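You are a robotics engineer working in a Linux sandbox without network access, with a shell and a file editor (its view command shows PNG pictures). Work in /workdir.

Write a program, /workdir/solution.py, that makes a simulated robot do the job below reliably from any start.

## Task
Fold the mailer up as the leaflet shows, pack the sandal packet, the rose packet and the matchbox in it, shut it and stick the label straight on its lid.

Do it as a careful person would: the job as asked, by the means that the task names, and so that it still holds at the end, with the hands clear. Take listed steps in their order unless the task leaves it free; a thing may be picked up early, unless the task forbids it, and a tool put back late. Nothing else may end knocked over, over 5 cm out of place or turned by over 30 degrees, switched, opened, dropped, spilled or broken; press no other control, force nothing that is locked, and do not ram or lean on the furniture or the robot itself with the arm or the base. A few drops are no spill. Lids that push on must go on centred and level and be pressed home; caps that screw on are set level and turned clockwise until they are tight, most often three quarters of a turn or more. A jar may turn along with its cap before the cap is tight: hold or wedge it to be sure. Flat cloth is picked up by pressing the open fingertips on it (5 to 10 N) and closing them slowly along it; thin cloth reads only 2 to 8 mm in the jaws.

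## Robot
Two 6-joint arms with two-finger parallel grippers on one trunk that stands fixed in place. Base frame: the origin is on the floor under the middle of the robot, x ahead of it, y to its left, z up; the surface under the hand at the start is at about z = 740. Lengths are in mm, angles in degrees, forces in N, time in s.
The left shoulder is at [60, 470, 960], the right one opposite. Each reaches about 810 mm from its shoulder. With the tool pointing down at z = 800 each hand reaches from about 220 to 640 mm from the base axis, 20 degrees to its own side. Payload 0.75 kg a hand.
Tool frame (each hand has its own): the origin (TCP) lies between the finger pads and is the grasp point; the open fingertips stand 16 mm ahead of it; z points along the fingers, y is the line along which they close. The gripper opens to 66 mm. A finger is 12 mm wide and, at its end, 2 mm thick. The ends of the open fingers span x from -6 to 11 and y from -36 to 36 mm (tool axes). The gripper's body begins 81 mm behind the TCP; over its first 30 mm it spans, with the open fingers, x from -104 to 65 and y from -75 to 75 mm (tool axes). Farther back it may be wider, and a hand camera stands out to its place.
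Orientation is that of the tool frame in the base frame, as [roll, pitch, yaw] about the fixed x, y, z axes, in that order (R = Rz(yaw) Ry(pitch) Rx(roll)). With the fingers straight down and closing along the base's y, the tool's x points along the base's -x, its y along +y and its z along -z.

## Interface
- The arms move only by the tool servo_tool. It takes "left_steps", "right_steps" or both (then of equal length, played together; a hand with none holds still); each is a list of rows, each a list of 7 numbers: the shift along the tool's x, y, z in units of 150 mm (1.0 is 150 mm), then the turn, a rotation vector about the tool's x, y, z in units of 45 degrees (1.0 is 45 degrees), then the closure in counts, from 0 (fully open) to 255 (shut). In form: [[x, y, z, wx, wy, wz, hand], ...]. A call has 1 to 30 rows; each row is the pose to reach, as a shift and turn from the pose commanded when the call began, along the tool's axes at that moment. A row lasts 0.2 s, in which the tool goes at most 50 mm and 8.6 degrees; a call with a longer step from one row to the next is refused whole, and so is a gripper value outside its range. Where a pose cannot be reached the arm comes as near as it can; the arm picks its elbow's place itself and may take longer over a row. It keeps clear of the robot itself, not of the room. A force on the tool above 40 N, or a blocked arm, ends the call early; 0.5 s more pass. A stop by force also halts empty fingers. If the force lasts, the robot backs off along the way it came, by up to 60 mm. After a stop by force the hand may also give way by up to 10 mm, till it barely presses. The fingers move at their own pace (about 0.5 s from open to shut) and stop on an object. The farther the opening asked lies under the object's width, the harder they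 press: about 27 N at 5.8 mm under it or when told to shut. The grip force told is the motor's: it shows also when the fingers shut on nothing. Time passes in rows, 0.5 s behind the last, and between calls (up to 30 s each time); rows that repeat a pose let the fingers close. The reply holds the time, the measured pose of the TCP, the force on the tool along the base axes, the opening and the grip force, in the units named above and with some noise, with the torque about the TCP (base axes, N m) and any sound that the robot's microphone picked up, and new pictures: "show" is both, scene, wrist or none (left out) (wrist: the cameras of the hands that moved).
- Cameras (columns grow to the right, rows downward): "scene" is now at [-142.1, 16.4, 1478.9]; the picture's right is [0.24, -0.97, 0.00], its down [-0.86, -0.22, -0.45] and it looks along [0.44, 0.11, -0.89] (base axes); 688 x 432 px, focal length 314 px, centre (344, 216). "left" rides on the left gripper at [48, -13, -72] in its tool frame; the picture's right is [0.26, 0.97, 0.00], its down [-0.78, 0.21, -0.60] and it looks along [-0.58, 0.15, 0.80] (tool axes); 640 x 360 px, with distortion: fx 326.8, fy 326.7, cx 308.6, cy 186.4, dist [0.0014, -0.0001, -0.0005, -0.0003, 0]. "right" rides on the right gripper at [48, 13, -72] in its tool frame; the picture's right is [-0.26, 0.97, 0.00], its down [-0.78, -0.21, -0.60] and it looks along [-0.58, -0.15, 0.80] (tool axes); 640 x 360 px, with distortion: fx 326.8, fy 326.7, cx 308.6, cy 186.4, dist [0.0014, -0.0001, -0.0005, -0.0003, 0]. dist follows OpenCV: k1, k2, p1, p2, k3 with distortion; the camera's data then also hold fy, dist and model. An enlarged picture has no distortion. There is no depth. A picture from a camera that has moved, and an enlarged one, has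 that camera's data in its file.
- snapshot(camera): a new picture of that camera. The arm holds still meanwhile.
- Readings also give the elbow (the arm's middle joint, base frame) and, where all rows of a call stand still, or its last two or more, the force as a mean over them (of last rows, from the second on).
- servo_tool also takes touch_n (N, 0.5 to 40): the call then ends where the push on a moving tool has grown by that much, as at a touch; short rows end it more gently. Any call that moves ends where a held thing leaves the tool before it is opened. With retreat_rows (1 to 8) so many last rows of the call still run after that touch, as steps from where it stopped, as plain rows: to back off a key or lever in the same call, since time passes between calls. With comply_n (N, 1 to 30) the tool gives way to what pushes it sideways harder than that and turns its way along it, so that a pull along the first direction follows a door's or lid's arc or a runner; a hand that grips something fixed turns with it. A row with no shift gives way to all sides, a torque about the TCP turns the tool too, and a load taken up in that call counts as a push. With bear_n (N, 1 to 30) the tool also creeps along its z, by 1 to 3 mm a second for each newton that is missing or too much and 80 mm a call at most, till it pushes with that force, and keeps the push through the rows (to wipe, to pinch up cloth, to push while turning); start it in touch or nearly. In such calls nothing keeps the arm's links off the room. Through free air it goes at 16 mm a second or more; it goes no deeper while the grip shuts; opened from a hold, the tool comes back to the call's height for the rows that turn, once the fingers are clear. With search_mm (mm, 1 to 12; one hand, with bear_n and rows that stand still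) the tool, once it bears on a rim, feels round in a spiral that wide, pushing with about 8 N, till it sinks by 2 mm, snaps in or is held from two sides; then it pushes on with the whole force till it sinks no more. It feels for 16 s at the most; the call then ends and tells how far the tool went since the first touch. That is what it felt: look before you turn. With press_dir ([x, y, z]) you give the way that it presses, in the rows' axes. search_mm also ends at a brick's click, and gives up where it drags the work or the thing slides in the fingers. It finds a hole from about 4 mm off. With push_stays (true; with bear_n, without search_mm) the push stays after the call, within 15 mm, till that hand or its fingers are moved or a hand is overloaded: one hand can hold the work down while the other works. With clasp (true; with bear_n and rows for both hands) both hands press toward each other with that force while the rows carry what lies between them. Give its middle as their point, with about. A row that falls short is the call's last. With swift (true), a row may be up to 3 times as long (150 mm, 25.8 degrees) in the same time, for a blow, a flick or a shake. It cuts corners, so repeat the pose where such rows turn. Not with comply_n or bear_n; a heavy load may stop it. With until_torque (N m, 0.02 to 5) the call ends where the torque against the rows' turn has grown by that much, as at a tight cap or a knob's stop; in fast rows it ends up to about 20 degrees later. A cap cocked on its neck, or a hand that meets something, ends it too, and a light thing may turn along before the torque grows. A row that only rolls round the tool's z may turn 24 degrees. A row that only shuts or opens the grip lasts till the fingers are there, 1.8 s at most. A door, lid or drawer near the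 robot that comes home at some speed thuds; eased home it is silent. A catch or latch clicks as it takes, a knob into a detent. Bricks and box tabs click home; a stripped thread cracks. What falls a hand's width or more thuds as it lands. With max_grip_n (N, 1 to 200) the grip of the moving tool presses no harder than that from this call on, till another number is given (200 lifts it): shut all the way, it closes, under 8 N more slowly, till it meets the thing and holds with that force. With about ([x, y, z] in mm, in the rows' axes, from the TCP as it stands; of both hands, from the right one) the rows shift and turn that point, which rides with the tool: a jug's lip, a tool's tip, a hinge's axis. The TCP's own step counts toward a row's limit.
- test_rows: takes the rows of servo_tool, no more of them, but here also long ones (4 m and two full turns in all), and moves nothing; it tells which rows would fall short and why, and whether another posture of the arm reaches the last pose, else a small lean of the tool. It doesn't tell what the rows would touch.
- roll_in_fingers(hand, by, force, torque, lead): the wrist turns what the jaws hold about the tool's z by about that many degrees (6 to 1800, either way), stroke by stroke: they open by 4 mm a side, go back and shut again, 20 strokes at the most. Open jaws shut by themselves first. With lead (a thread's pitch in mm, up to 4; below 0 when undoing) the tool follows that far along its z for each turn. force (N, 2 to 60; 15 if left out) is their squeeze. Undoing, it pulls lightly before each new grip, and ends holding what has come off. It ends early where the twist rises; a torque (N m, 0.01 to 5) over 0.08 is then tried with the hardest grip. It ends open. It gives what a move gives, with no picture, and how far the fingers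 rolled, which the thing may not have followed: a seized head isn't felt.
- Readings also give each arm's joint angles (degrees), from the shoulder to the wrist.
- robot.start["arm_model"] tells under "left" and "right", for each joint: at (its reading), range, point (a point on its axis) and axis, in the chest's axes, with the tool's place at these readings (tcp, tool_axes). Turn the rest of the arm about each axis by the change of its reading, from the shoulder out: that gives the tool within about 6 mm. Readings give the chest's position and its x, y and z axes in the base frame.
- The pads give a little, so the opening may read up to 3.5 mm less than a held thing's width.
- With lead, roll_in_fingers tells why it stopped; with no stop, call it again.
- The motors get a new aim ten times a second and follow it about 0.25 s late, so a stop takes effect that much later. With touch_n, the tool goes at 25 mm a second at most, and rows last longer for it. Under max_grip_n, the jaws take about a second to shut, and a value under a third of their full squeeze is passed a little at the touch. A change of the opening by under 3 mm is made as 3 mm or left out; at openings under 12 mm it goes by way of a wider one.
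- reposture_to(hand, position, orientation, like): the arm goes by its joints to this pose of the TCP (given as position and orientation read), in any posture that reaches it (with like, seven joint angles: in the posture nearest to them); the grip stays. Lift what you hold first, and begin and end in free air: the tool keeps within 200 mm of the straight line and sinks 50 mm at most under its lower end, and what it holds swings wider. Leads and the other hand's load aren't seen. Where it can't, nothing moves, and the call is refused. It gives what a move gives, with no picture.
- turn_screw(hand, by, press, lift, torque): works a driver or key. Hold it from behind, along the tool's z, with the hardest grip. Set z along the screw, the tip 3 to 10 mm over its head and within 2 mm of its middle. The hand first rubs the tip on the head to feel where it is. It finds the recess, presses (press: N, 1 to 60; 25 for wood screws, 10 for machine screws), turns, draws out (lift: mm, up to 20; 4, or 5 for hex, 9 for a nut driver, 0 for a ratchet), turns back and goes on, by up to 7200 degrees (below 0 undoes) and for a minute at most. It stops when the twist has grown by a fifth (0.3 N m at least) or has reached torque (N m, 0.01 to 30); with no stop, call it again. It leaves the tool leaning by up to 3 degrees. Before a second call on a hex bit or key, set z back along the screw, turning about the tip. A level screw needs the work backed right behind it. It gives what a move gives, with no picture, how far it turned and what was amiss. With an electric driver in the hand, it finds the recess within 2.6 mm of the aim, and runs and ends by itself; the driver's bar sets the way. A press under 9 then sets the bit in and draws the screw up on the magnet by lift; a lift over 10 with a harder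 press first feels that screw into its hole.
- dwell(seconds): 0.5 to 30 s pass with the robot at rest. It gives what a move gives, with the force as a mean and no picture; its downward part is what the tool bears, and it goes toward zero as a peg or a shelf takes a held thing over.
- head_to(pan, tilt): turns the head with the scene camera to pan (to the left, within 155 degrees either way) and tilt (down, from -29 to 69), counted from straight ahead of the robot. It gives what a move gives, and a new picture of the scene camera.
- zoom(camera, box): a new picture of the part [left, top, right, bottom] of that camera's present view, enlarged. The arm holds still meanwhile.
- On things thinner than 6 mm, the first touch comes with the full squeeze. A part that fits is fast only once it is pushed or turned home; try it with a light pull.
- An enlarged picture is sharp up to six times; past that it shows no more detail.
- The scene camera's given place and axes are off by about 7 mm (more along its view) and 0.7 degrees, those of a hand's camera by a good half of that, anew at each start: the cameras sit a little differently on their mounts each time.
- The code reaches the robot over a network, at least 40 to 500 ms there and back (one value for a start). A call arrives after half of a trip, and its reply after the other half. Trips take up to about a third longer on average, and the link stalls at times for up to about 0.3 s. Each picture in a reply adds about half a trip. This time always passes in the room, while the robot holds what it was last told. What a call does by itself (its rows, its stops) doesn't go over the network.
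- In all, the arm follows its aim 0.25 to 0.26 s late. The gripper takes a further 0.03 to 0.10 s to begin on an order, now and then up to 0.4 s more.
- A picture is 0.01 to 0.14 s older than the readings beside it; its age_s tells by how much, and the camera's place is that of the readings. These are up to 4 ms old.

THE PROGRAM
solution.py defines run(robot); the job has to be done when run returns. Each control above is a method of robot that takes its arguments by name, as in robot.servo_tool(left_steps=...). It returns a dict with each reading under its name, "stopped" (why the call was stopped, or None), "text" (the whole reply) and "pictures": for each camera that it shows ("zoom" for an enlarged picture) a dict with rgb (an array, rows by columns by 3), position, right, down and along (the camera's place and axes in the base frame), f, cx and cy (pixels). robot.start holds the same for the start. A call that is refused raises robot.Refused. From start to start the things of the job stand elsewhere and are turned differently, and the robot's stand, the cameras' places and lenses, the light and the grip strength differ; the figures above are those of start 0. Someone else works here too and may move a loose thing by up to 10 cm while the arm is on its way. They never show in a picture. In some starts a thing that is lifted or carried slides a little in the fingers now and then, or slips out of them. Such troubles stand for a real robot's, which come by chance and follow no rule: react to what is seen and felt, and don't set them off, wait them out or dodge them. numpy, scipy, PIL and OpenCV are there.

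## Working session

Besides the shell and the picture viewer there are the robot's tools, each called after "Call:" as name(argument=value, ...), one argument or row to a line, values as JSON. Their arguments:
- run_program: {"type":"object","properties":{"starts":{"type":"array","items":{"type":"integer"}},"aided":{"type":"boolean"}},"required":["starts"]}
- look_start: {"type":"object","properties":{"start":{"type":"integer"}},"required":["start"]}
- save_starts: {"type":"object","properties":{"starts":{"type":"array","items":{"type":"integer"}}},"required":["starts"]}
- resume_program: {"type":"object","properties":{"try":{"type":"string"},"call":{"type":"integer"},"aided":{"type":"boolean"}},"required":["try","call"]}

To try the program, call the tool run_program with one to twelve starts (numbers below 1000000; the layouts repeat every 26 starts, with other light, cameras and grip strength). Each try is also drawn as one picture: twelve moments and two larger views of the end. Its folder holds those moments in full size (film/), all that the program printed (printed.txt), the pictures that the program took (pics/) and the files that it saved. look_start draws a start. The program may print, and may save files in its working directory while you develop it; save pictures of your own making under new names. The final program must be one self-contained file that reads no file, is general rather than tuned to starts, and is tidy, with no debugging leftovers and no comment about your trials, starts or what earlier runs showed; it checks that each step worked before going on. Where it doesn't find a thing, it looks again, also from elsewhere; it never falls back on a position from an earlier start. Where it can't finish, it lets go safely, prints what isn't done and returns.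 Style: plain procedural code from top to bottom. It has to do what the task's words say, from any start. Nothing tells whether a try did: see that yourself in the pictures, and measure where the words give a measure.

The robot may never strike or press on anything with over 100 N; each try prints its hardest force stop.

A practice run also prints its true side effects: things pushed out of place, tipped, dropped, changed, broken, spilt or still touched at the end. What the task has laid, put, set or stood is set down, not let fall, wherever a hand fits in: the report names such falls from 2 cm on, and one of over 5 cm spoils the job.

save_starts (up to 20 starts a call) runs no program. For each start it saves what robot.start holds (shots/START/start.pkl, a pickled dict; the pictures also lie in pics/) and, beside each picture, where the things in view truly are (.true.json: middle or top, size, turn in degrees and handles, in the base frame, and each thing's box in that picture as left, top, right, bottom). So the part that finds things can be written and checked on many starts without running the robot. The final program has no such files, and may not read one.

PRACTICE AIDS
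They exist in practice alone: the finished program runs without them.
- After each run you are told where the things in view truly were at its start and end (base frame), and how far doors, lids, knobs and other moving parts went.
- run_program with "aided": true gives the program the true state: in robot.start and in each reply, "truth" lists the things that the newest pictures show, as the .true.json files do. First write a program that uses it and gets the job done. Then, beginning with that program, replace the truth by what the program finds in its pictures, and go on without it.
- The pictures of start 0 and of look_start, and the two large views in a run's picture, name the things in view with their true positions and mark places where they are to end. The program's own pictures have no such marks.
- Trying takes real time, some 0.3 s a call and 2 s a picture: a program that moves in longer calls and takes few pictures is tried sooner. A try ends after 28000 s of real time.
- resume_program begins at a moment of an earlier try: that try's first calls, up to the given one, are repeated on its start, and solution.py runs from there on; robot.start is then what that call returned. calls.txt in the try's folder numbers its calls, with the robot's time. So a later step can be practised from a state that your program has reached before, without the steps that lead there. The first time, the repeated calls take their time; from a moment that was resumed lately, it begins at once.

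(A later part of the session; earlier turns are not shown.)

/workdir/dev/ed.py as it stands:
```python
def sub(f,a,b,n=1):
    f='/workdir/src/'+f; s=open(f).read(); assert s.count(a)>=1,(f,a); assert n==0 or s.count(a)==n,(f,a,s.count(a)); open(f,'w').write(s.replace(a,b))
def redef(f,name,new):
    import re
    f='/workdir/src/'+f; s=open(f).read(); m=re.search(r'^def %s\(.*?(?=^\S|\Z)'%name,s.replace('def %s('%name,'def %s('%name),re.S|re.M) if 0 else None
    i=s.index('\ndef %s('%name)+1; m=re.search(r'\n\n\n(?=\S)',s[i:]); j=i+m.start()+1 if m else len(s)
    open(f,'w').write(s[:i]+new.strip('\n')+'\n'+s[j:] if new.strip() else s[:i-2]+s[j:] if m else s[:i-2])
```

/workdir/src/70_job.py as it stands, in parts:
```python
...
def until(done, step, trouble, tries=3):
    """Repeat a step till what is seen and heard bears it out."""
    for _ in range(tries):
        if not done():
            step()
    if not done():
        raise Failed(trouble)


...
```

```bash
cd /workdir; grep "tip \[ *-\?4\|rose packet r tip\|packed?\|lid step\|slid \[\|stuck" runs/081_start53/notes.txt | cut -c1-190; python3 dev/final.py
```

```text
[277]   settled r tip [-46.3   2.8  38.4] lag [-0.7  1.2  0.3] F [ 1.5 -1.1  3.2] o37.1
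[278] sandal packet r tip [-46.1   3.   10.6] lag [-0.8  1.   1.6] F [-0.1 -0.9  3.2] o37.1
[283]   packed? sandal packet 1.2 {'sand': [-45.0, 4.0, 13.0, 0, 0], 'rose': [248.0, 197.0, 11.0, 32, 0], 'matc': [223.0, 34.0, 8.0, -25, 0]}
[289] rose packet r tip [245.1 195.5   4.5] lag [1.  2.7 3.5] F [ 0.5 -1.4  4.6] o37.4 6.5
[296] rose packet r tip [-0.8  1.9 11.1] lag [-3.   2.   2.6] F [ 8.1 -7.1  4. ] o37.4
[301]   packed? rose packet 1.07 {'sand': [-45.0, 4.0, 13.0, 0, 0], 'rose': [1.0, 4.0, 13.0, -1, 0], 'matc': [223.0, 34.0, 8.0, -25, 0]}
[312]   settled r tip [48.1  2.9 38.8] lag [-0.1  1.1 -0. ] F [ 1.8 -2.5  3.9] o36.4
[313] matchbox r tip [47.9  4.4 13.6] lag [ 0.1 -0.4 -1.3] F [ 2.9 -2.6  5.2] o36.4
[318]   packed? matchbox 1.26 {'sand': [-43.0, 4.0, 13.0, 0, 0], 'rose': [-4.0, 5.0, 13.0, -2, 0], 'matc': [50.0, 6.0, 10.0, 0, 0]}
[372]   lid step -0.0 [353, -13, 741] y-84 t0 tR=88
[382] slid [355.9 -13.5 -83.6] [418.  -13.5 -90. ] [ 1.2 -1.9  0. ] [array([-70., -14.,  49.]), array([ 70., -14.,  49.])]
[390] == checkpoint slid [416, -16, 741] y-90 t0 
[430] stuck [1.0, 1.0] [-3.5  2.1  0.6] {'name': 'label', 'centre': [419.0, -31.0, 789.0], 'size': [60.0, 80.0, 0.0], 'yaw': -89.0, 'tilt': 2, 'foot_top_z': [787.0, 790.0]}
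[431]   lid step 0.01 [416, -15, 741] y-90 t0 
[432]   lid step 0.01 [416, -15, 741] y-90 t0 
[433]   lid step 0.0 [416, -15, 741] y-90 t0 
unused globals {'run'}
2103 lines
```

View /workdir/runs/081_start53/film.png

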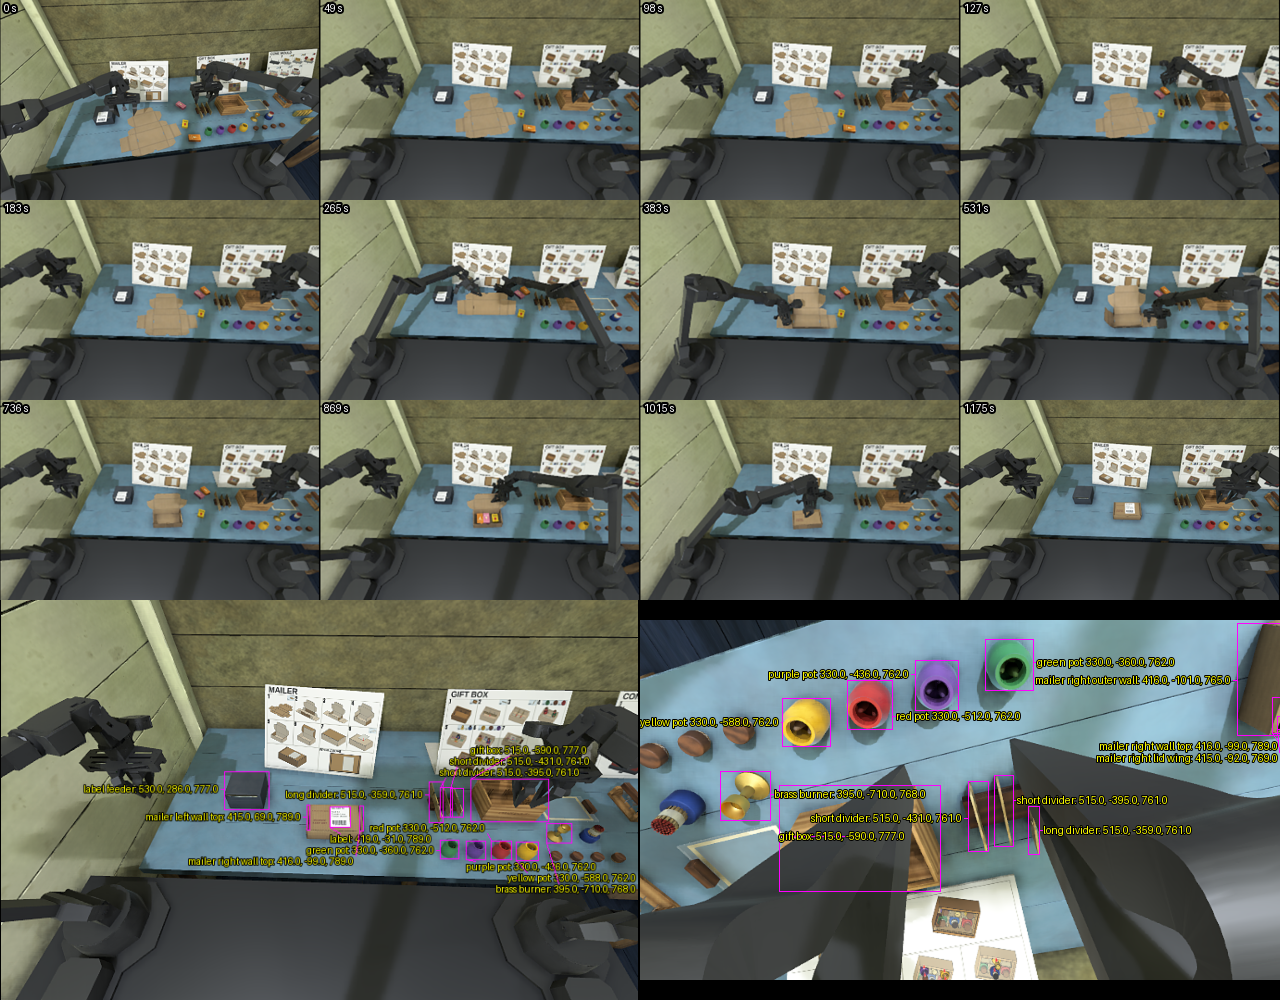

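```bash
cd /workdir; cat > /tmp/p6.py <<'EOF'
exec(open('/workdir/dev/ed.py').read())
sub('70_job.py','''        if not done():
            step()
''','''        if done():
            return
        step()
''')
EOF
python3 /tmp/p6.py; python3 dev/final.py; cp solution.py dev/bak/final_082.py; tail -112 solution.py
```

```text
unused globals {'run'}
2104 lines
    S["label"] = find_on_table("label", S["label"])
    flip, pitch, yaw = choose_label_hold()
    if take_label((flip, pitch, yaw)):
        lay_label((flip, 35, yaw))
        rub_label()
        press_lid_home()
        cam = scene_view(block_corners(label_spot(), (100, 120, 0), LID_TOP))
        S["stuck"] = find_thing(cam, "label", LID_TOP, label_spot())


# ---------------------------------------------------------------- the job

def until(done, step, trouble, tries=3):
    """Repeat a step till what is seen and heard bears it out."""
    for _ in range(tries):
        if done():
            return
        step()
    if not done():
        raise Failed(trouble)


def angle(name):
    return S["angles"][name]


def survey_table():
    calibrate()
    look()
    S["label"] = find_on_table("label")
    find_goods(GOODS)
    find_clutter()


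def start_front_wall():
    set_out()
    pry_front_wall()


def fold_walls():
    until(lambda: angle("front") > 13, start_front_wall, "the front wall could not be lifted", 12)
    until(lambda: angle("front") > 62 and angle("back") > 50, crease_walls, "the front and back walls do not stand")
    for hand in HANDS:
        until(lambda: not open_ears(hand), lambda: fold_ears(hand), f"the {hand} ears are not folded in")


def stand_side(hand):
    pry_side(hand)
    if side_fold(hand) > 6.5:
        raise_side(hand)


def raise_sides():
    for hand in HANDS:
        until(lambda: angle(hand + " outer") > 35, lambda: stand_side(hand), f"the {hand} side does not stand", 12)


def lock_sides():
    for hand in HANDS[::-1]:
        until(lambda: hand in S["locked"], lambda: lock_side(hand), f"the {hand} side is not locked", 2 if S["locked"] else 4)
    for hand in HANDS[::-1]:
        if S["clicks"] < 2:
            click_side(hand)
            look()


def pack_goods():
    until(lambda: np.linalg.norm((S["box"] - TRAY) * (1, 1, 2)) < 14, shift_tray, "the tray could not be drawn into reach")
    for name in GOODS:
        until(lambda: name in S["packed"], lambda: pack(name), f"the {name} is not packed", 6)


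def shut_mailer():
    for hand in HANDS:
        until(lambda: angle(hand + " wing") > 84, lambda: crease_wing(hand), f"the lid's {hand} wing is not folded")
    shut_lid()
    if not lid_is_shut():
        raise Failed("the lid does not stay shut")


def label_mailer():
    until(lambda: S["box"][0] > 403, slide_shut_box, "the shut mailer could not be slid")
    press_lid_home()
    until(lambda: S["stuck"] is not None, stick_label, "the label is not on the lid")
    until(lid_is_shut, press_lid_home, "the lid has come open", 2)


def let_go_of_all():
    """Set down what is still held, open both hands and take them away."""
    if S["carrying"] in GOODS:
        p, R = aim_of("right")
        move("right", [(vec(*p[:2], TABLE + 26), R)], step=5, touch_n=6)
    S["carrying"] = None
    for hand in HANDS:
        if not is_parked(hand):
            withdraw(hand, opening_of(hand) + 14, 50)
    park(*HANDS)


def run(robot):
    begin(robot)
    steps = [(survey_table, "finding the things"), (fold_walls, "folding up the front and back walls and their ears"),
             (raise_sides, "raising the sides"), (lock_sides, "locking the sides"), (pack_goods, "packing the goods"),
             (shut_mailer, "shutting the lid"), (label_mailer, "sticking on the label")]
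    for k, (step, _) in enumerate(steps):
        try:
            step()
        except (Failed, ValueError, robot.Refused) as trouble:
            print(f"Stopped, as {trouble}. Not done: {', '.join(what for _, what in steps[k:])}.")
            let_go_of_all()
            return
    print("The mailer is folded, packed, shut and labelled.")
```

Call:
run_program(
  starts=[78,81,82,83,86,87,90,91,92,95,102,103],
)

```text
start 78: the program ran to its end; ended at 1201 s after 471 calls; force stops 0; side effects: none; picture: runs/082_start78/film.png
truly, at the start (base frame, mm): mailer middle [388.0, -16.0, 741.0], turned -81.0 degrees; sandal packet middle [306.0, -178.0, 752.0], turned 137.0 degrees; mailer inside top [392.0, -15.0, 742.0], turned -81.0 degrees; rose packet middle [537.0, -114.0, 753.0], turned -162.0 degrees; matchbox middle [643.0, -188.0, 748.0], turned 65.0 degrees; label middle [423.0, 334.0, 815.0], turned -70.0 degrees; mailer left wall top middle [367.0, 119.0, 741.0], turned to -0.0 degrees (shut 90.0, open 0.0); mailer left outer wall middle [371.0, 93.0, 741.0], turned to -0.0 degrees (shut 90.0, open 0.0); mailer left inner wall middle [363.0, 144.0, 741.0], turned to -0.0 degrees (shut 90.0, open 0.0); mailer left front ear middle [299.0, 77.0, 741.0], turned to -0.0 degrees (shut 90.0, open 0.0); mailer left back ear middle [444.0, 100.0, 741.0], turned to 0.0 degrees (shut 90.0, open 0.0); mailer front wall middle [315.0, -27.0, 741.0], turned to -0.0 degrees (shut 90.0, open 0.0); mailer back wall middle [462.0, -4.0, 741.0], turned to -0.0 degrees (shut 90.0, open 0.0); mailer left lid wing middle [523.0, 102.0, 741.0], turned to 0.0 degrees (shut 90.0, open 0.0); mailer right front ear middle [332.0, -131.0, 741.0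], turned to -0.0 degrees (shut 90.0, open 0.0); mailer lid middle [535.0, 7.0, 741.0], turned to 0.0 degrees (shut 90.0, open 0.0)
truly, at the end (base frame, mm): mailer middle [421.0, -5.0, 741.0], turned -89.0 degrees; label middle [426.0, -21.0, 789.0], turned -89.0 degrees; purple pot middle [330.0, -386.0, 762.0], turned -90.0 degrees; red pot middle [330.0, -462.0, 762.0], turned -90.0 degrees; green pot middle [330.0, -310.0, 762.0], turned -90.0 degrees; yellow pot middle [330.0, -538.0, 762.0], turned -90.0 degrees; label feeder middle [464.0, 348.0, 777.0], turned -70.0 degrees; short divider middle [515.0, -381.0, 761.0], turned 0.0 degrees; short divider middle [515.0, -345.0, 761.0], turned 0.0 degrees; long divider middle [515.0, -309.0, 761.0], turned 0.0 degrees; gift box middle [515.0, -540.0, 777.0], turned -90.0 degrees; brass burner middle [395.0, -660.0, 768.0], turned -90.0 degrees; mailer right wall top middle [422.0, -89.0, 789.0], turned to 88.5 degrees (shut 90.0, open 0.0); mailer right front ear middle [392.0, -89.0, 764.0], turned to 89.4 degrees (shut 90.0, open 0.0); mailer left wall top middle [419.0, 79.0, 789.0], turned to 88.1 degrees (shut 90.0, open 0.0); mailer right outer wall middle [422.0, -91.0, 765.0], turned to 89.4 degrees (shut 90.0, open 0.0)
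truly, parts that move: mailer left wall top turns from 90 (shut) to 0 (open) degrees: -0 at the start, -0 to 98.4 on the way, 88.1 at the end; mailer left outer wall turns from 90 (shut) to 0 (open) degrees: -0 at the start, -0.6 to 93.7 on the way, 89.4 at the end; mailer left inner wall turns from 90 (shut) to 0 (open) degrees: -0 at the start, -0.1 to 101.3 on the way, 91 at the end; mailer left front ear turns from 90 (shut) to 0 (open) degrees: -0 at the start, -0 to 139.9 on the way, 89.4 at the end; mailer left back ear turns from 90 (shut) to 0 (open) degrees: 0 at the start, 0 to 149.5 on the way, 89.4 at the end; mailer front wall turns from 90 (shut) to 0 (open) degrees: -0 at the start, -6.9 to 134.9 on the way, 89.2 at the end; mailer back wall turns from 90 (shut) to 0 (open) degrees: -0 at the start, -0 to 101.9 on the way, 91.3 at the end; mailer left lid wing turns from 90 (shut) to 0 (open) degrees: 0 at the start, 0 to 154.1 on the way, 91.3 at the end
The mailer is folded, packed, shut and labelled.

start 81: the program ran to its end; ended at 1255 s after 445 calls; force stops 0; side effects: none; picture: runs/082_start81/film.png
truly, at the start (base frame, mm): mailer middle [392.0, 21.0, 741.0], turned -67.0 degrees; sandal packet middle [364.0, -253.0, 751.0], turned 87.0 degrees; mailer inside top [396.0, 23.0, 742.0], turned -67.0 degrees; rose packet middle [384.0, -176.0, 751.0], turned 101.0 degrees; matchbox middle [561.0, -167.0, 748.0], turned -162.0 degrees; label middle [497.0, 280.0, 815.0], turned -115.0 degrees; long divider middle [465.0, -309.0, 761.0], turned 0.0 degrees; short divider middle [465.0, -345.0, 761.0], turned 0.0 degrees; short divider middle [465.0, -381.0, 761.0], turned 0.0 degrees; green pot middle [280.0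, -310.0, 762.0], turned -90.0 degrees; mailer left front ear middle [284.0, 89.0, 741.0], turned to -0.0 degrees (shut 90.0, open 0.0); purple pot middle [280.0, -386.0, 762.0], turned -90.0 degrees; mailer right inner wall middle [456.0, -128.0, 741.0], turned to 0.0 degrees (shut 90.0, open 0.0); mailer left outer wall middle [349.0, 122.0, 741.0], turned to -0.0 degrees (shut 90.0, open 0.0); mailer left wall top middle [339.0, 147.0, 741.0], turned to -0.0 degrees (shut 90.0, open 0.0); mailer right wall top middle [446.0, -104.0, 741.0], turned to 0.0 degrees (shut 90.0, open 0.0)
truly, at the end (base frame, mm): mailer middle [416.0, -12.0, 741.0], turned -89.0 degrees; label middle [422.0, -29.0, 789.0], turned -90.0 degrees; purple pot middle [280.0, -386.0, 762.0], turned -90.0 degrees; red pot middle [280.0, -462.0, 762.0], turned -90.0 degrees; green pot middle [280.0, -310.0, 762.0], turned -90.0 degrees; yellow pot middle [280.0, -538.0, 762.0], turned -90.0 degrees; short divider middle [465.0, -381.0, 761.0], turned 0.0 degrees; short divider middle [465.0, -345.0, 761.0], turned 0.0 degrees; long divider middle [465.0, -309.0, 761.0], turned 0.0 degrees; gift box middle [465.0, -540.0, 777.0], turned -90.0 degrees; brass burner middle [345.0, -660.0, 768.0], turned -90.0 degrees; label feeder middle [536.0, 262.0, 777.0], turned -115.0 degrees; mailer right wall top middle [418.0, -96.0, 789.0], turned to 90.2 degrees (shut 90.0, open 0.0); mailer right front ear middle [388.0, -97.0, 764.0], turned to 89.4 degrees (shut 90.0, open 0.0); mailer right outer wall middle [418.0, -98.0, 765.0], turned to 89.4 degrees (shut 90.0, open 0.0); mailer right lid wing middle [417.0, -90.0, 769.0], turned to 89.8 degrees (shut 90.0, open 0.0)
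truly, parts that move: mailer left front ear turns from 90 (shut) to 0 (open) degrees: -0 at the start, -0.1 to 141.7 on the way, 89.4 at the end; mailer right inner wall turns from 90 (shut) to 0 (open) degrees: 0 at the start, 0 to 98.3 on the way, 88.9 at the end; mailer left outer wall turns from 90 (shut) to 0 (open) degrees: -0 at the start, -0.7 to 97.4 on the way, 89.4 at the end; mailer left wall top turns from 90 (shut) to 0 (open) degrees: -0 at the start, -0 to 96.5 on the way, 87.9 at the end; mailer right wall top turns from 90 (shut) to 0 (open) degrees: 0 at the start, 0 to 98.3 on the way, 90.2 at the end; mailer left inner wall turns from 90 (shut) to 0 (open) degrees: -0 at the start, -0 to 101.8 on the way, 91.2 at the end; mailer left back ear turns from 90 (shut) to 0 (open) degrees: 0 at the start, 0 to 148.7 on the way, 89.4 at the end; mailer left lid wing turns from 90 (shut) to 0 (open) degrees: 0 at the start, -0.2 to 153.4 on the way, 90.9 at the end
The mailer is folded, packed, shut and labelled.

start 82: the program ran to its end; ended at 1424 s after 531 calls; force stops 0; side effects: none; picture: runs/082_start82/film.png
truly, at the start (base frame, mm): mailer middle [314.0, -67.0, 741.0], turned -91.0 degrees; sandal packet middle [472.0, -190.0, 753.0], turned -9.0 degrees; mailer inside top [318.0, -67.0, 742.0], turned -91.0 degrees; rose packet middle [578.0, -178.0, 751.0], turned 37.0 degrees; matchbox middle [307.0, -228.0, 750.0], turned 164.0 degrees; label middle [390.0, 281.0, 815.0], turned -100.0 degrees; mailer right back ear middle [386.0, -173.0, 741.0], turned to 0.0 degrees (shut 90.0, open 0.0); mailer right wall top middle [312.0, -203.0, 741.0], turned to -0.0 degrees (shut 90.0, open 0.0); mailer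 right inner wall middle [312.0, -229.0, 741.0], turned to -0.0 degrees (shut 90.0, open 0.0); mailer right outer wall middle [313.0, -177.0, 741.0], turned to -0.0 degrees (shut 90.0, open 0.0); mailer left wall top middle [316.0, 70.0, 741.0], turned to -0.0 degrees (shut 90.0, open 0.0); mailer left inner wall middle [316.0, 95.0, 741.0], turned to -0.0 degrees (shut 90.0, open 0.0); mailer left outer wall middle [316.0, 43.0, 741.0], turned to -0.0 degrees (shut 90.0, open 0.0); mailer left front ear middle [242.0, 39.0, 741.0], turned to -0.0 degrees (shut 90.0, open 0.0); mailer right lid wing middle [464.0, -164.0, 741.0], turned to -0.0 degrees (shut 90.0, open 0.0); green pot middle [330.0, -360.0, 762.0], turned -90.0 degrees
truly, at the end (base frame, mm): mailer middle [424.0, -8.0, 741.0], turned -89.0 degrees; label middle [427.0, -23.0, 789.0], turned -88.0 degrees; purple pot middle [330.0, -436.0, 762.0], turned -90.0 degrees; green pot middle [330.0, -360.0, 762.0], turned -90.0 degrees; red pot middle [330.0, -512.0, 762.0], turned -90.0 degrees; label feeder middle [432.0, 274.0, 777.0], turned -100.0 degrees; yellow pot middle [330.0, -588.0, 762.0], turned -90.0 degrees; short divider middle [515.0, -431.0, 761.0], turned 0.0 degrees; short divider middle [515.0, -395.0, 761.0], turned 0.0 degrees; long divider middle [515.0, -359.0, 761.0], turned 0.0 degrees; gift box middle [515.0, -590.0, 777.0], turned -90.0 degrees; brass burner middle [395.0, -710.0, 768.0], turned -90.0 degrees; mailer right wall top middle [425.0, -92.0, 789.0], turned to 87.6 degrees (shut 90.0, open 0.0); mailer left wall top middle [423.0, 76.0, 789.0], turned to 87.6 degrees (shut 90.0, open 0.0); mailer right front ear middle [396.0, -92.0, 764.0], turned to 89.4 degrees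 (shut 90.0, open 0.0); mailer right outer wall middle [425.0, -94.0, 765.0], turned to 89.4 degrees (shut 90.0, open 0.0)
truly, parts that move: mailer right back ear turns from 90 (shut) to 0 (open) degrees: 0 at the start, 0 to 147.9 on the way, 89.4 at the end; mailer right wall top turns from 90 (shut) to 0 (open) degrees: -0 at the start, -0 to 92.9 on the way, 87.6 at the end; mailer right inner wall turns from 90 (shut) to 0 (open) degrees: -0 at the start, -0 to 101.2 on the way, 91.5 at the end; mailer right outer wall turns from 90 (shut) to 0 (open) degrees: -0 at the start, -0.7 to 96.5 on the way, 89.4 at the end; mailer left wall top turns from 90 (shut) to 0 (open) degrees: -0 at the start, -0 to 96.5 on the way, 87.6 at the end; mailer left inner wall turns from 90 (shut) to 0 (open) degrees: -0 at the start, -0.1 to 103 on the way, 91.6 at the end; mailer left outer wall turns from 90 (shut) to 0 (open) degrees: -0 at the start, -0.7 to 94.7 on the way, 89.4 at the end; mailer left front ear turns from 90 (shut) to 0 (open) degrees: -0 at the start, -0 to 137.5 on the way, 89.4 at the end
The mailer is folded, packed, shut and labelled.

start 83: the program ran to its end; ended at 1213 s after 468 calls; force stops 1, the hardest at 40 N; side effects: none; picture: runs/082_start83/film.png
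truly, at the start (base frame, mm): mailer middle [343.0, 91.0, 741.0], turned -120.0 degrees; sandal packet middle [479.0, -108.0, 752.0], turned 119.0 degrees; mailer inside top [346.0, 89.0, 742.0], turned -120.0 degrees; rose packet middle [387.0, -233.0, 751.0], turned -77.0 degrees; matchbox middle [577.0, -73.0, 748.0], turned -25.0 degrees; label middle [464.0, 267.0, 815.0], turned -53.0 degrees; mailer front wall middle [278.0, 129.0, 741.0], turned to -0.0 degrees (shut 90.0, open 0.0); mailer left front ear middle [332.0, 219.0, 741.0], turned to -0.0 degrees (shut 90.0, open 0.0); mailer right inner wall middle [261.0, -49.0, 741.0], turned to 0.0 degrees (shut 90.0, open 0.0); mailer right back ear middle [353.0, -37.0, 741.0], turned to 0.0 degrees (shut 90.0, open 0.0); mailer left outer wall middle [398.0, 186.0, 741.0], turned to -0.0 degrees (shut 90.0, open 0.0); mailer right wall top middle [274.0, -27.0, 741.0], turned to 0.0 degrees (shut 90.0, open 0.0); mailer right lid wing middle [425.0, -67.0, 741.0], turned to 0.0 degrees (shut 90.0, open 0.0); mailer left wall top middle [411.0, 209.0, 741.0], turned to -0.0 degrees (shut 90.0, open 0.0); green pot middle [280.0, -310.0, 762.0], turned -90.0 degrees; mailer right outer wall middle [287.0, -4.0, 741.0], turned to 0.0 degrees (shut 90.0, open 0.0)
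truly, at the end (base frame, mm): mailer middle [416.0, -6.0, 741.0], turned -90.0 degrees; label middle [418.0, -23.0, 789.0], turned -89.0 degrees; purple pot middle [280.0, -386.0, 762.0], turned -90.0 degrees; red pot middle [280.0, -462.0, 762.0], turned -90.0 degrees; green pot middle [280.0, -310.0, 762.0], turned -90.0 degrees; yellow pot middle [280.0, -538.0, 762.0], turned -90.0 degrees; short divider middle [465.0, -381.0, 761.0], turned 0.0 degrees; short divider middle [465.0, -345.0, 761.0], turned 0.0 degrees; gift box middle [465.0, -540.0, 777.0], turned -90.0 degrees; long divider middle [465.0, -309.0, 761.0], turned 0.0 degrees; label feeder middle [499.0, 293.0, 777.0], turned -53.0 degrees; brass burner middle [345.0, -660.0, 768.0], turned -90.0 degrees; mailer right wall top middle [417.0, -89.0, 789.0], turned to 87.4 degrees (shut 90.0, open 0.0); mailer left wall top middle [416.0, 78.0, 789.0], turned to 87.4 degrees (shut 90.0, open 0.0); mailer right front ear middle [387.0, -89.0, 764.0], turned to 89.4 degrees (shut 90.0, open 0.0); mailer right outer wall middle [417.0, -92.0, 765.0], turned to 89.4 degrees (shut 90.0, open 0.0)
truly, parts that move: mailer front wall turns from 90 (shut) to 0 (open) degrees: -0 at the start, -7.1 to 128 on the way, 89.4 at the end; mailer left front ear turns from 90 (shut) to 0 (open) degrees: -0 at the start, -0 to 140.8 on the way, 89.4 at the end; mailer right inner wall turns from 90 (shut) to 0 (open) degrees: 0 at the start, 0 to 106 on the way, 91.8 at the end; mailer right back ear turns from 90 (shut) to 0 (open) degrees: 0 at the start, 0 to 146.9 on the way, 89.4 at the end; mailer left outer wall turns from 90 (shut) to 0 (open) degrees: -0 at the start, -1.7 to 93.9 on the way, 89.4 at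 the end; mailer right wall top turns from 90 (shut) to 0 (open) degrees: 0 at the start, 0 to 95.6 on the way, 87.4 at the end; mailer right lid wing turns from 90 (shut) to 0 (open) degrees: 0 at the start, 0 to 154.6 on the way, 91.5 at the end; mailer left wall top turns from 90 (shut) to 0 (open) degrees: -0 at the start, -0.5 to 96.4 on the way, 87.4 at the end
The mailer is folded, packed, shut and labelled.

start 86: the program ran to its end; ended at 1370 s after 464 calls; force stops 0; side effects: none; picture: runs/082_start86/film.png
truly, at the start (base frame, mm): mailer middle [361.0, -50.0, 741.0], turned -79.0 degrees; sandal packet middle [467.0, -224.0, 752.0], turned -68.0 degrees; mailer inside top [365.0, -49.0, 742.0], turned -79.0 degrees; rose packet middle [339.0, -234.0, 753.0], turned -78.0 degrees; matchbox middle [556.0, -241.0, 748.0], turned 75.0 degrees; label middle [392.0, 276.0, 815.0], turned -85.0 degrees; mailer left wall top middle [335.0, 84.0, 741.0], turned to -0.0 degrees (shut 90.0, open 0.0); mailer left outer wall middle [340.0, 58.0, 741.0], turned to -0.0 degrees (shut 90.0, open 0.0); mailer left inner wall middle [330.0, 109.0, 741.0], turned to -0.0 degrees (shut 90.0, open 0.0); mailer left back ear middle [413.0, 68.0, 741.0], turned to 0.0 degrees (shut 90.0, open 0.0); mailer left front ear middle [269.0, 39.0, 741.0], turned to -0.0 degrees (shut 90.0, open 0.0); mailer right inner wall middle [393.0, -208.0, 741.0], turned to -0.0 degrees (shut 90.0, open 0.0); mailer right wall top middle [388.0, -183.0, 741.0], turned to -0.0 degrees (shut 90.0, open 0.0); mailer back wall middle [435.0, -35.0, 741.0], turned to -0.0 degrees (shut 90.0, open 0.0); mailer right outer wall middle [383.0, -157.0, 741.0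], turned to -0.0 degrees (shut 90.0, open 0.0); mailer front wall middle [288.0, -64.0, 741.0], turned to 0.0 degrees (shut 90.0, open 0.0)
truly, at the end (base frame, mm): mailer middle [416.0, -9.0, 741.0], turned -90.0 degrees; label middle [419.0, -26.0, 789.0], turned -89.0 degrees; purple pot middle [330.0, -436.0, 762.0], turned -90.0 degrees; green pot middle [330.0, -360.0, 762.0], turned -90.0 degrees; red pot middle [330.0, -512.0, 762.0], turned -90.0 degrees; label feeder middle [435.0, 280.0, 777.0], turned -85.0 degrees; yellow pot middle [330.0, -588.0, 762.0], turned -90.0 degrees; short divider middle [515.0, -431.0, 761.0], turned 0.0 degrees; short divider middle [515.0, -395.0, 761.0], turned 0.0 degrees; long divider middle [515.0, -359.0, 761.0], turned 0.0 degrees; gift box middle [515.0, -590.0, 777.0], turned -90.0 degrees; brass burner middle [395.0, -710.0, 768.0], turned -90.0 degrees; mailer right wall top middle [416.0, -92.0, 789.0], turned to 89.6 degrees (shut 90.0, open 0.0); mailer right front ear middle [387.0, -92.0, 764.0], turned to 89.4 degrees (shut 90.0, open 0.0); mailer left wall top middle [416.0, 75.0, 789.0], turned to 88.2 degrees (shut 90.0, open 0.0); mailer right outer wall middle [416.0, -95.0, 765.0], turned to 89.4 degrees (shut 90.0, open 0.0)
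truly, parts that move: mailer left wall top turns from 90 (shut) to 0 (open) degrees: -0 at the start, -0.1 to 96.2 on the way, 88.2 at the end; mailer left outer wall turns from 90 (shut) to 0 (open) degrees: -0 at the start, -0.6 to 94.2 on the way, 89.4 at the end; mailer left inner wall turns from 90 (shut) to 0 (open) degrees: -0 at the start, -0 to 100.7 on the way, 91 at the end; mailer left back ear turns from 90 (shut) to 0 (open) degrees: 0 at the start, 0 to 145.2 on the way, 89.4 at the end; mailer left front ear turns from 90 (shut) to 0 (open) degrees: -0 at the start, -0 to 139.7 on the way, 89.4 at the end; mailer right inner wall turns from 90 (shut) to 0 (open) degrees: -0 at the start, -0 to 97.9 on the way, 89.5 at the end; mailer right wall top turns from 90 (shut) to 0 (open) degrees: -0 at the start, -0.1 to 97 on the way, 89.6 at the end; mailer back wall turns from 90 (shut) to 0 (open) degrees: -0 at the start, -0 to 101.5 on the way, 90.9 at the end
The mailer is folded, packed, shut and labelled.

start 87: the program ran to its end; ended at 1165 s after 458 calls; force stops 0; side effects: none; picture: runs/082_start87/film.png
truly, at the start (base frame, mm): mailer middle [399.0, 142.0, 741.0], turned -82.0 degrees; sandal packet middle [310.0, -178.0, 751.0], turned -123.0 degrees; mailer inside top [403.0, 143.0, 742.0], turned -82.0 degrees; rose packet middle [558.0, -181.0, 751.0], turned -111.0 degrees; matchbox middle [427.0, -143.0, 748.0], turned -55.0 degrees; label middle [577.0, 327.0, 815.0], turned -78.0 degrees; green pot middle [330.0, -260.0, 762.0], turned -90.0 degrees; mailer right inner wall middle [420.0, -18.0, 741.0], turned to 0.0 degrees (shut 90.0, open 0.0); mailer right front ear middle [340.0, 28.0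, 741.0], turned to -0.0 degrees (shut 90.0, open 0.0); mailer right wall top middle [417.0, 7.0, 741.0], turned to -0.0 degrees (shut 90.0, open 0.0); mailer right outer wall middle [413.0, 33.0, 741.0], turned to -0.0 degrees (shut 90.0, open 0.0); mailer left front ear middle [312.0, 237.0, 741.0], turned to -0.0 degrees (shut 90.0, open 0.0); mailer front wall middle [325.0, 133.0, 741.0], turned to 0.0 degrees (shut 90.0, open 0.0); mailer left outer wall middle [384.0, 251.0, 741.0], turned to -0.0 degrees (shut 90.0, open 0.0); purple pot middle [330.0, -336.0, 762.0], turned -90.0 degrees; mailer left wall top middle [381.0, 277.0, 741.0], turned to -0.0 degrees (shut 90.0, open 0.0)
truly, at the end (base frame, mm): mailer middle [422.0, -14.0, 741.0], turned -90.0 degrees; label middle [427.0, -27.0, 789.0], turned -89.0 degrees; red pot middle [330.0, -412.0, 762.0], turned -90.0 degrees; yellow pot middle [330.0, -488.0, 762.0], turned -90.0 degrees; purple pot middle [330.0, -336.0, 762.0], turned -90.0 degrees; green pot middle [330.0, -260.0, 762.0], turned -90.0 degrees; brass burner middle [395.0, -610.0, 768.0], turned -90.0 degrees; gift box middle [515.0, -490.0, 777.0], turned -90.0 degrees; short divider middle [515.0, -331.0, 761.0], turned 0.0 degrees; short divider middle [515.0, -295.0, 761.0], turned 0.0 degrees; long divider middle [515.0, -259.0, 761.0], turned 0.0 degrees; mailer right wall top middle [422.0, -98.0, 789.0], turned to 87.5 degrees (shut 90.0, open 0.0); label feeder middle [619.0, 336.0, 777.0], turned -78.0 degrees; mailer right front ear middle [393.0, -98.0, 764.0], turned to 89.4 degrees (shut 90.0, open 0.0); mailer right outer wall middle [422.0, -100.0, 765.0], turned to 89.4 degrees (shut 90.0, open 0.0); mailer right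 inner wall middle [422.0, -95.0, 766.0], turned to 91.6 degrees (shut 90.0, open 0.0)
truly, parts that move: mailer right inner wall turns from 90 (shut) to 0 (open) degrees: 0 at the start, 0 to 107.7 on the way, 91.6 at the end; mailer right front ear turns from 90 (shut) to 0 (open) degrees: -0 at the start, -2 to 140.5 on the way, 89.4 at the end; mailer right wall top turns from 90 (shut) to 0 (open) degrees: -0 at the start, -0 to 94.2 on the way, 87.5 at the end; mailer right outer wall turns from 90 (shut) to 0 (open) degrees: -0 at the start, -0.6 to 96.6 on the way, 89.4 at the end; mailer left front ear turns from 90 (shut) to 0 (open) degrees: -0 at the start, -0 to 141.5 on the way, 89.4 at the end; mailer front wall turns from 90 (shut) to 0 (open) degrees: 0 at the start, -5.8 to 133.6 on the way, 89.1 at the end; mailer left outer wall turns from 90 (shut) to 0 (open) degrees: -0 at the start, -0.6 to 94.8 on the way, 89.4 at the end; mailer left wall top turns from 90 (shut) to 0 (open) degrees: -0 at the start, -0 to 97.2 on the way, 87.2 at the end
The mailer is folded, packed, shut and labelled.

start 90: the program ran to its end; ended at 1264 s after 452 calls; force stops 0; side effects: none; picture: runs/082_start90/film.png
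truly, at the start (base frame, mm): mailer middle [312.0, 28.0, 741.0], turned -87.0 degrees; sandal packet middle [412.0, -249.0, 751.0], turned 112.0 degrees; mailer inside top [316.0, 28.0, 742.0], turned -87.0 degrees; rose packet middle [581.0, -121.0, 751.0], turned -92.0 degrees; matchbox middle [523.0, -226.0, 748.0], turned 5.0 degrees; label middle [427.0, 208.0, 815.0], turned -62.0 degrees; mailer back wall middle [387.0, 32.0, 741.0], turned to -0.0 degrees (shut 90.0, open 0.0); mailer left back ear middle [381.0, 137.0, 741.0], turned to 0.0 degrees (shut 90.0, open 0.0); mailer left outer wall middle [308.0, 138.0, 741.0], turned to -0.0 degrees (shut 90.0, open 0.0); mailer right inner wall middle [320.0, -133.0, 741.0], turned to 0.0 degrees (shut 90.0, open 0.0); mailer right wall top middle [318.0, -108.0, 741.0], turned to -0.0 degrees (shut 90.0, open 0.0); mailer left wall top middle [306.0, 164.0, 741.0], turned to -0.0 degrees (shut 90.0, open 0.0); mailer right outer wall middle [317.0, -82.0, 741.0], turned to -0.0 degrees (shut 90.0, open 0.0); mailer front wall middle [238.0, 25.0, 741.0], turned to 0.0 degrees (shut 90.0, open 0.0); mailer lid middle [461.0, 35.0, 741.0], turned to -0.0 degrees (shut 90.0, open 0.0); mailer left front ear middle [235.0, 130.0, 741.0], turned to -0.0 degrees (shut 90.0, open 0.0)
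truly, at the end (base frame, mm): mailer middle [417.0, -1.0, 741.0], turned -89.0 degrees; label middle [418.0, -19.0, 789.0], turned -89.0 degrees; purple pot middle [280.0, -436.0, 762.0], turned -90.0 degrees; green pot middle [280.0, -360.0, 762.0], turned -90.0 degrees; red pot middle [280.0, -512.0, 762.0], turned -90.0 degrees; yellow pot middle [280.0, -588.0, 762.0], turned -90.0 degrees; short divider middle [465.0, -395.0, 761.0], turned 0.0 degrees; short divider middle [465.0, -431.0, 761.0], turned 0.0 degrees; long divider middle [465.0, -359.0, 761.0], turned 0.0 degrees; label feeder middle [465.0, 228.0, 777.0], turned -62.0 degrees; gift box middle [465.0, -590.0, 777.0], turned -90.0 degrees; brass burner middle [345.0, -710.0, 768.0], turned -90.0 degrees; mailer left wall top middle [415.0, 83.0, 789.0], turned to 87.6 degrees (shut 90.0, open 0.0); mailer right wall top middle [418.0, -84.0, 789.0], turned to 88.1 degrees (shut 90.0, open 0.0); mailer right front ear middle [389.0, -85.0, 764.0], turned to 89.4 degrees (shut 90.0, open 0.0); mailer left front ear middle [386.0, 82.0, 764.0], turned to 89.4 degrees (shut 90.0, open 0.0)
truly, parts that move: mailer back wall turns from 90 (shut) to 0 (open) degrees: -0 at the start, -0 to 101 on the way, 91.1 at the end; mailer left back ear turns from 90 (shut) to 0 (open) degrees: 0 at the start, -0.1 to 147.9 on the way, 89.4 at the end; mailer left outer wall turns from 90 (shut) to 0 (open) degrees: -0 at the start, -0.6 to 93.8 on the way, 89.4 at the end; mailer right inner wall turns from 90 (shut) to 0 (open) degrees: 0 at the start, 0 to 105 on the way, 91.1 at the end; mailer right wall top turns from 90 (shut) to 0 (open) degrees: -0 at the start, -0 to 92.6 on the way, 88.1 at the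 end; mailer left wall top turns from 90 (shut) to 0 (open) degrees: -0 at the start, -0 to 96.6 on the way, 87.6 at the end; mailer right outer wall turns from 90 (shut) to 0 (open) degrees: -0 at the start, -0.6 to 97.1 on the way, 89.4 at the end; mailer front wall turns from 90 (shut) to 0 (open) degrees: 0 at the start, -7.1 to 129.5 on the way, 89.4 at the end
The mailer is folded, packed, shut and labelled.

start 91: the program ran to its end; ended at 1209 s after 451 calls; force stops 0; side effects: none; picture: runs/082_start91/film.png
truly, at the start (base frame, mm): mailer middle [345.0, -61.0, 741.0], turned -97.0 degrees; sandal packet middle [479.0, -261.0, 751.0], turned 126.0 degrees; mailer inside top [349.0, -62.0, 742.0], turned -97.0 degrees; rose packet middle [578.0, -277.0, 751.0], turned -85.0 degrees; matchbox middle [311.0, -288.0, 748.0], turned -100.0 degrees; label middle [575.0, 231.0, 815.0], turned -82.0 degrees; mailer left front ear middle [284.0, 52.0, 741.0], turned to -0.0 degrees (shut 90.0, open 0.0); mailer front wall middle [271.0, -52.0, 741.0], turned to 0.0 degrees (shut 90.0, open 0.0); mailer left outer wall middle [358.0, 48.0, 741.0], turned to -0.0 degrees (shut 90.0, open 0.0); mailer left wall top middle [361.0, 74.0, 741.0], turned to -0.0 degrees (shut 90.0, open 0.0); mailer left inner wall middle [364.0, 100.0, 741.0], turned to 0.0 degrees (shut 90.0, open 0.0); mailer right inner wall middle [326.0, -222.0, 741.0], turned to 0.0 degrees (shut 90.0, open 0.0); green pot middle [330.0, -360.0, 762.0], turned -90.0 degrees; mailer right wall top middle [329.0, -197.0, 741.0], turned to -0.0 degrees (shut 90.0, open 0.0); mailer right back ear middle [405.0, -174.0, 741.0], turned to 0.0 degrees (shut 90.0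, open 0.0); mailer left back ear middle [430.0, 35.0, 741.0], turned to 0.0 degrees (shut 90.0, open 0.0)
truly, at the end (base frame, mm): mailer middle [413.0, -14.0, 741.0], turned -91.0 degrees; label middle [417.0, -30.0, 789.0], turned -90.0 degrees; purple pot middle [330.0, -436.0, 762.0], turned -90.0 degrees; green pot middle [330.0, -360.0, 762.0], turned -90.0 degrees; red pot middle [330.0, -512.0, 762.0], turned -90.0 degrees; yellow pot middle [330.0, -588.0, 762.0], turned -90.0 degrees; short divider middle [515.0, -431.0, 761.0], turned 0.0 degrees; short divider middle [515.0, -395.0, 761.0], turned 0.0 degrees; long divider middle [515.0, -359.0, 761.0], turned 0.0 degrees; gift box middle [515.0, -590.0, 777.0], turned -90.0 degrees; brass burner middle [395.0, -710.0, 768.0], turned -90.0 degrees; mailer right wall top middle [411.0, -98.0, 789.0], turned to 88.8 degrees (shut 90.0, open 0.0); mailer right front ear middle [382.0, -97.0, 764.0], turned to 89.4 degrees (shut 90.0, open 0.0); mailer right outer wall middle [411.0, -100.0, 765.0], turned to 89.4 degrees (shut 90.0, open 0.0); mailer right lid wing middle [411.0, -91.0, 769.0], turned to 89.9 degrees (shut 90.0, open 0.0); mailer right inner wall middle [411.0, -95.0, 766.0], turned to 90.3 degrees (shut 90.0, open 0.0)
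truly, parts that move: mailer left front ear turns from 90 (shut) to 0 (open) degrees: -0 at the start, -0.1 to 139.6 on the way, 89.4 at the end; mailer front wall turns from 90 (shut) to 0 (open) degrees: 0 at the start, -6.7 to 134.6 on the way, 89.4 at the end; mailer left outer wall turns from 90 (shut) to 0 (open) degrees: -0 at the start, -0.6 to 93.5 on the way, 89.4 at the end; mailer left wall top turns from 90 (shut) to 0 (open) degrees: -0 at the start, -0 to 97.6 on the way, 88.1 at the end; mailer left inner wall turns from 90 (shut) to 0 (open) degrees: 0 at the start, 0 to 102.2 on the way, 91 at the end; mailer right inner wall turns from 90 (shut) to 0 (open) degrees: 0 at the start, 0 to 97.6 on the way, 90.3 at the end; mailer right wall top turns from 90 (shut) to 0 (open) degrees: -0 at the start, -0 to 98.6 on the way, 88.8 at the end; mailer right back ear turns from 90 (shut) to 0 (open) degrees: 0 at the start, 0 to 149.3 on the way, 89.4 at the end
The mailer is folded, packed, shut and labelled.

start 92: the program ran to its end; ended at 1177 s after 453 calls; force stops 0; side effects: none; picture: runs/082_start92/film.png
truly, at the start (base frame, mm): mailer middle [415.0, 103.0, 741.0], turned -64.0 degrees; sandal packet middle [559.0, -76.0, 751.0], turned -147.0 degrees; mailer inside top [418.0, 105.0, 742.0], turned -64.0 degrees; rose packet middle [451.0, -138.0, 751.0], turned 48.0 degrees; matchbox middle [628.0, -171.0, 748.0], turned -71.0 degrees; label middle [472.0, 377.0, 815.0], turned -85.0 degrees; mailer left front ear middle [303.0, 166.0, 741.0], turned to -0.0 degrees (shut 90.0, open 0.0); mailer front wall middle [348.0, 70.0, 741.0], turned to 0.0 degrees (shut 90.0, open 0.0); mailer left outer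 wall middle [367.0, 202.0, 741.0], turned to -0.0 degrees (shut 90.0, open 0.0); mailer left wall top middle [356.0, 226.0, 741.0], turned to -0.0 degrees (shut 90.0, open 0.0); mailer left inner wall middle [345.0, 249.0, 741.0], turned to -0.0 degrees (shut 90.0, open 0.0); mailer right front ear middle [394.0, -24.0, 741.0], turned to -0.0 degrees (shut 90.0, open 0.0); green pot middle [380.0, -260.0, 762.0], turned -90.0 degrees; mailer left back ear middle [435.0, 230.0, 741.0], turned to 0.0 degrees (shut 90.0, open 0.0); mailer back wall middle [483.0, 135.0, 741.0], turned to -0.0 degrees (shut 90.0, open 0.0); mailer right inner wall middle [485.0, -43.0, 741.0], turned to 0.0 degrees (shut 90.0, open 0.0)
truly, at the end (base frame, mm): mailer middle [415.0, -8.0, 741.0], turned -88.0 degrees; label middle [418.0, -26.0, 789.0], turned -87.0 degrees; red pot middle [380.0, -412.0, 762.0], turned -90.0 degrees; purple pot middle [380.0, -336.0, 762.0], turned -90.0 degrees; yellow pot middle [380.0, -488.0, 762.0], turned -90.0 degrees; green pot middle [380.0, -260.0, 762.0], turned -90.0 degrees; label feeder middle [515.0, 381.0, 777.0], turned -85.0 degrees; brass burner middle [445.0, -610.0, 768.0], turned -90.0 degrees; gift box middle [565.0, -490.0, 777.0], turned -90.0 degrees; short divider middle [565.0, -331.0, 761.0], turned 0.0 degrees; short divider middle [565.0, -295.0, 761.0], turned 0.0 degrees; long divider middle [565.0, -259.0, 761.0], turned 0.0 degrees; mailer right wall top middle [417.0, -92.0, 789.0], turned to 88.1 degrees (shut 90.0, open 0.0); mailer right front ear middle [388.0, -93.0, 764.0], turned to 89.4 degrees (shut 90.0, open 0.0); mailer left wall top middle [413.0, 76.0, 789.0], turned to 87.4 degrees (shut 90.0, open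 0.0); mailer right outer wall middle [417.0, -94.0, 765.0], turned to 89.4 degrees (shut 90.0, open 0.0)
truly, parts that move: mailer left front ear turns from 90 (shut) to 0 (open) degrees: -0 at the start, -0.1 to 141.7 on the way, 89.4 at the end; mailer front wall turns from 90 (shut) to 0 (open) degrees: 0 at the start, -5.7 to 133.5 on the way, 89.4 at the end; mailer left outer wall turns from 90 (shut) to 0 (open) degrees: -0 at the start, -0.6 to 94.1 on the way, 89.4 at the end; mailer left wall top turns from 90 (shut) to 0 (open) degrees: -0 at the start, -0 to 96 on the way, 87.4 at the end; mailer left inner wall turns from 90 (shut) to 0 (open) degrees: -0 at the start, -0 to 102.8 on the way, 91.7 at the end; mailer right front ear turns from 90 (shut) to 0 (open) degrees: -0 at the start, -1.6 to 138.1 on the way, 89.4 at the end; mailer left back ear turns from 90 (shut) to 0 (open) degrees: 0 at the start, 0 to 148.7 on the way, 89.4 at the end; mailer back wall turns from 90 (shut) to 0 (open) degrees: -0 at the start, -0 to 101.2 on the way, 91.1 at the end
The mailer is folded, packed, shut and labelled.

start 95: the program ran to its end; ended at 1200 s after 455 calls; force stops 1, the hardest at 40 N; side effects: none; picture: runs/082_start95/film.png
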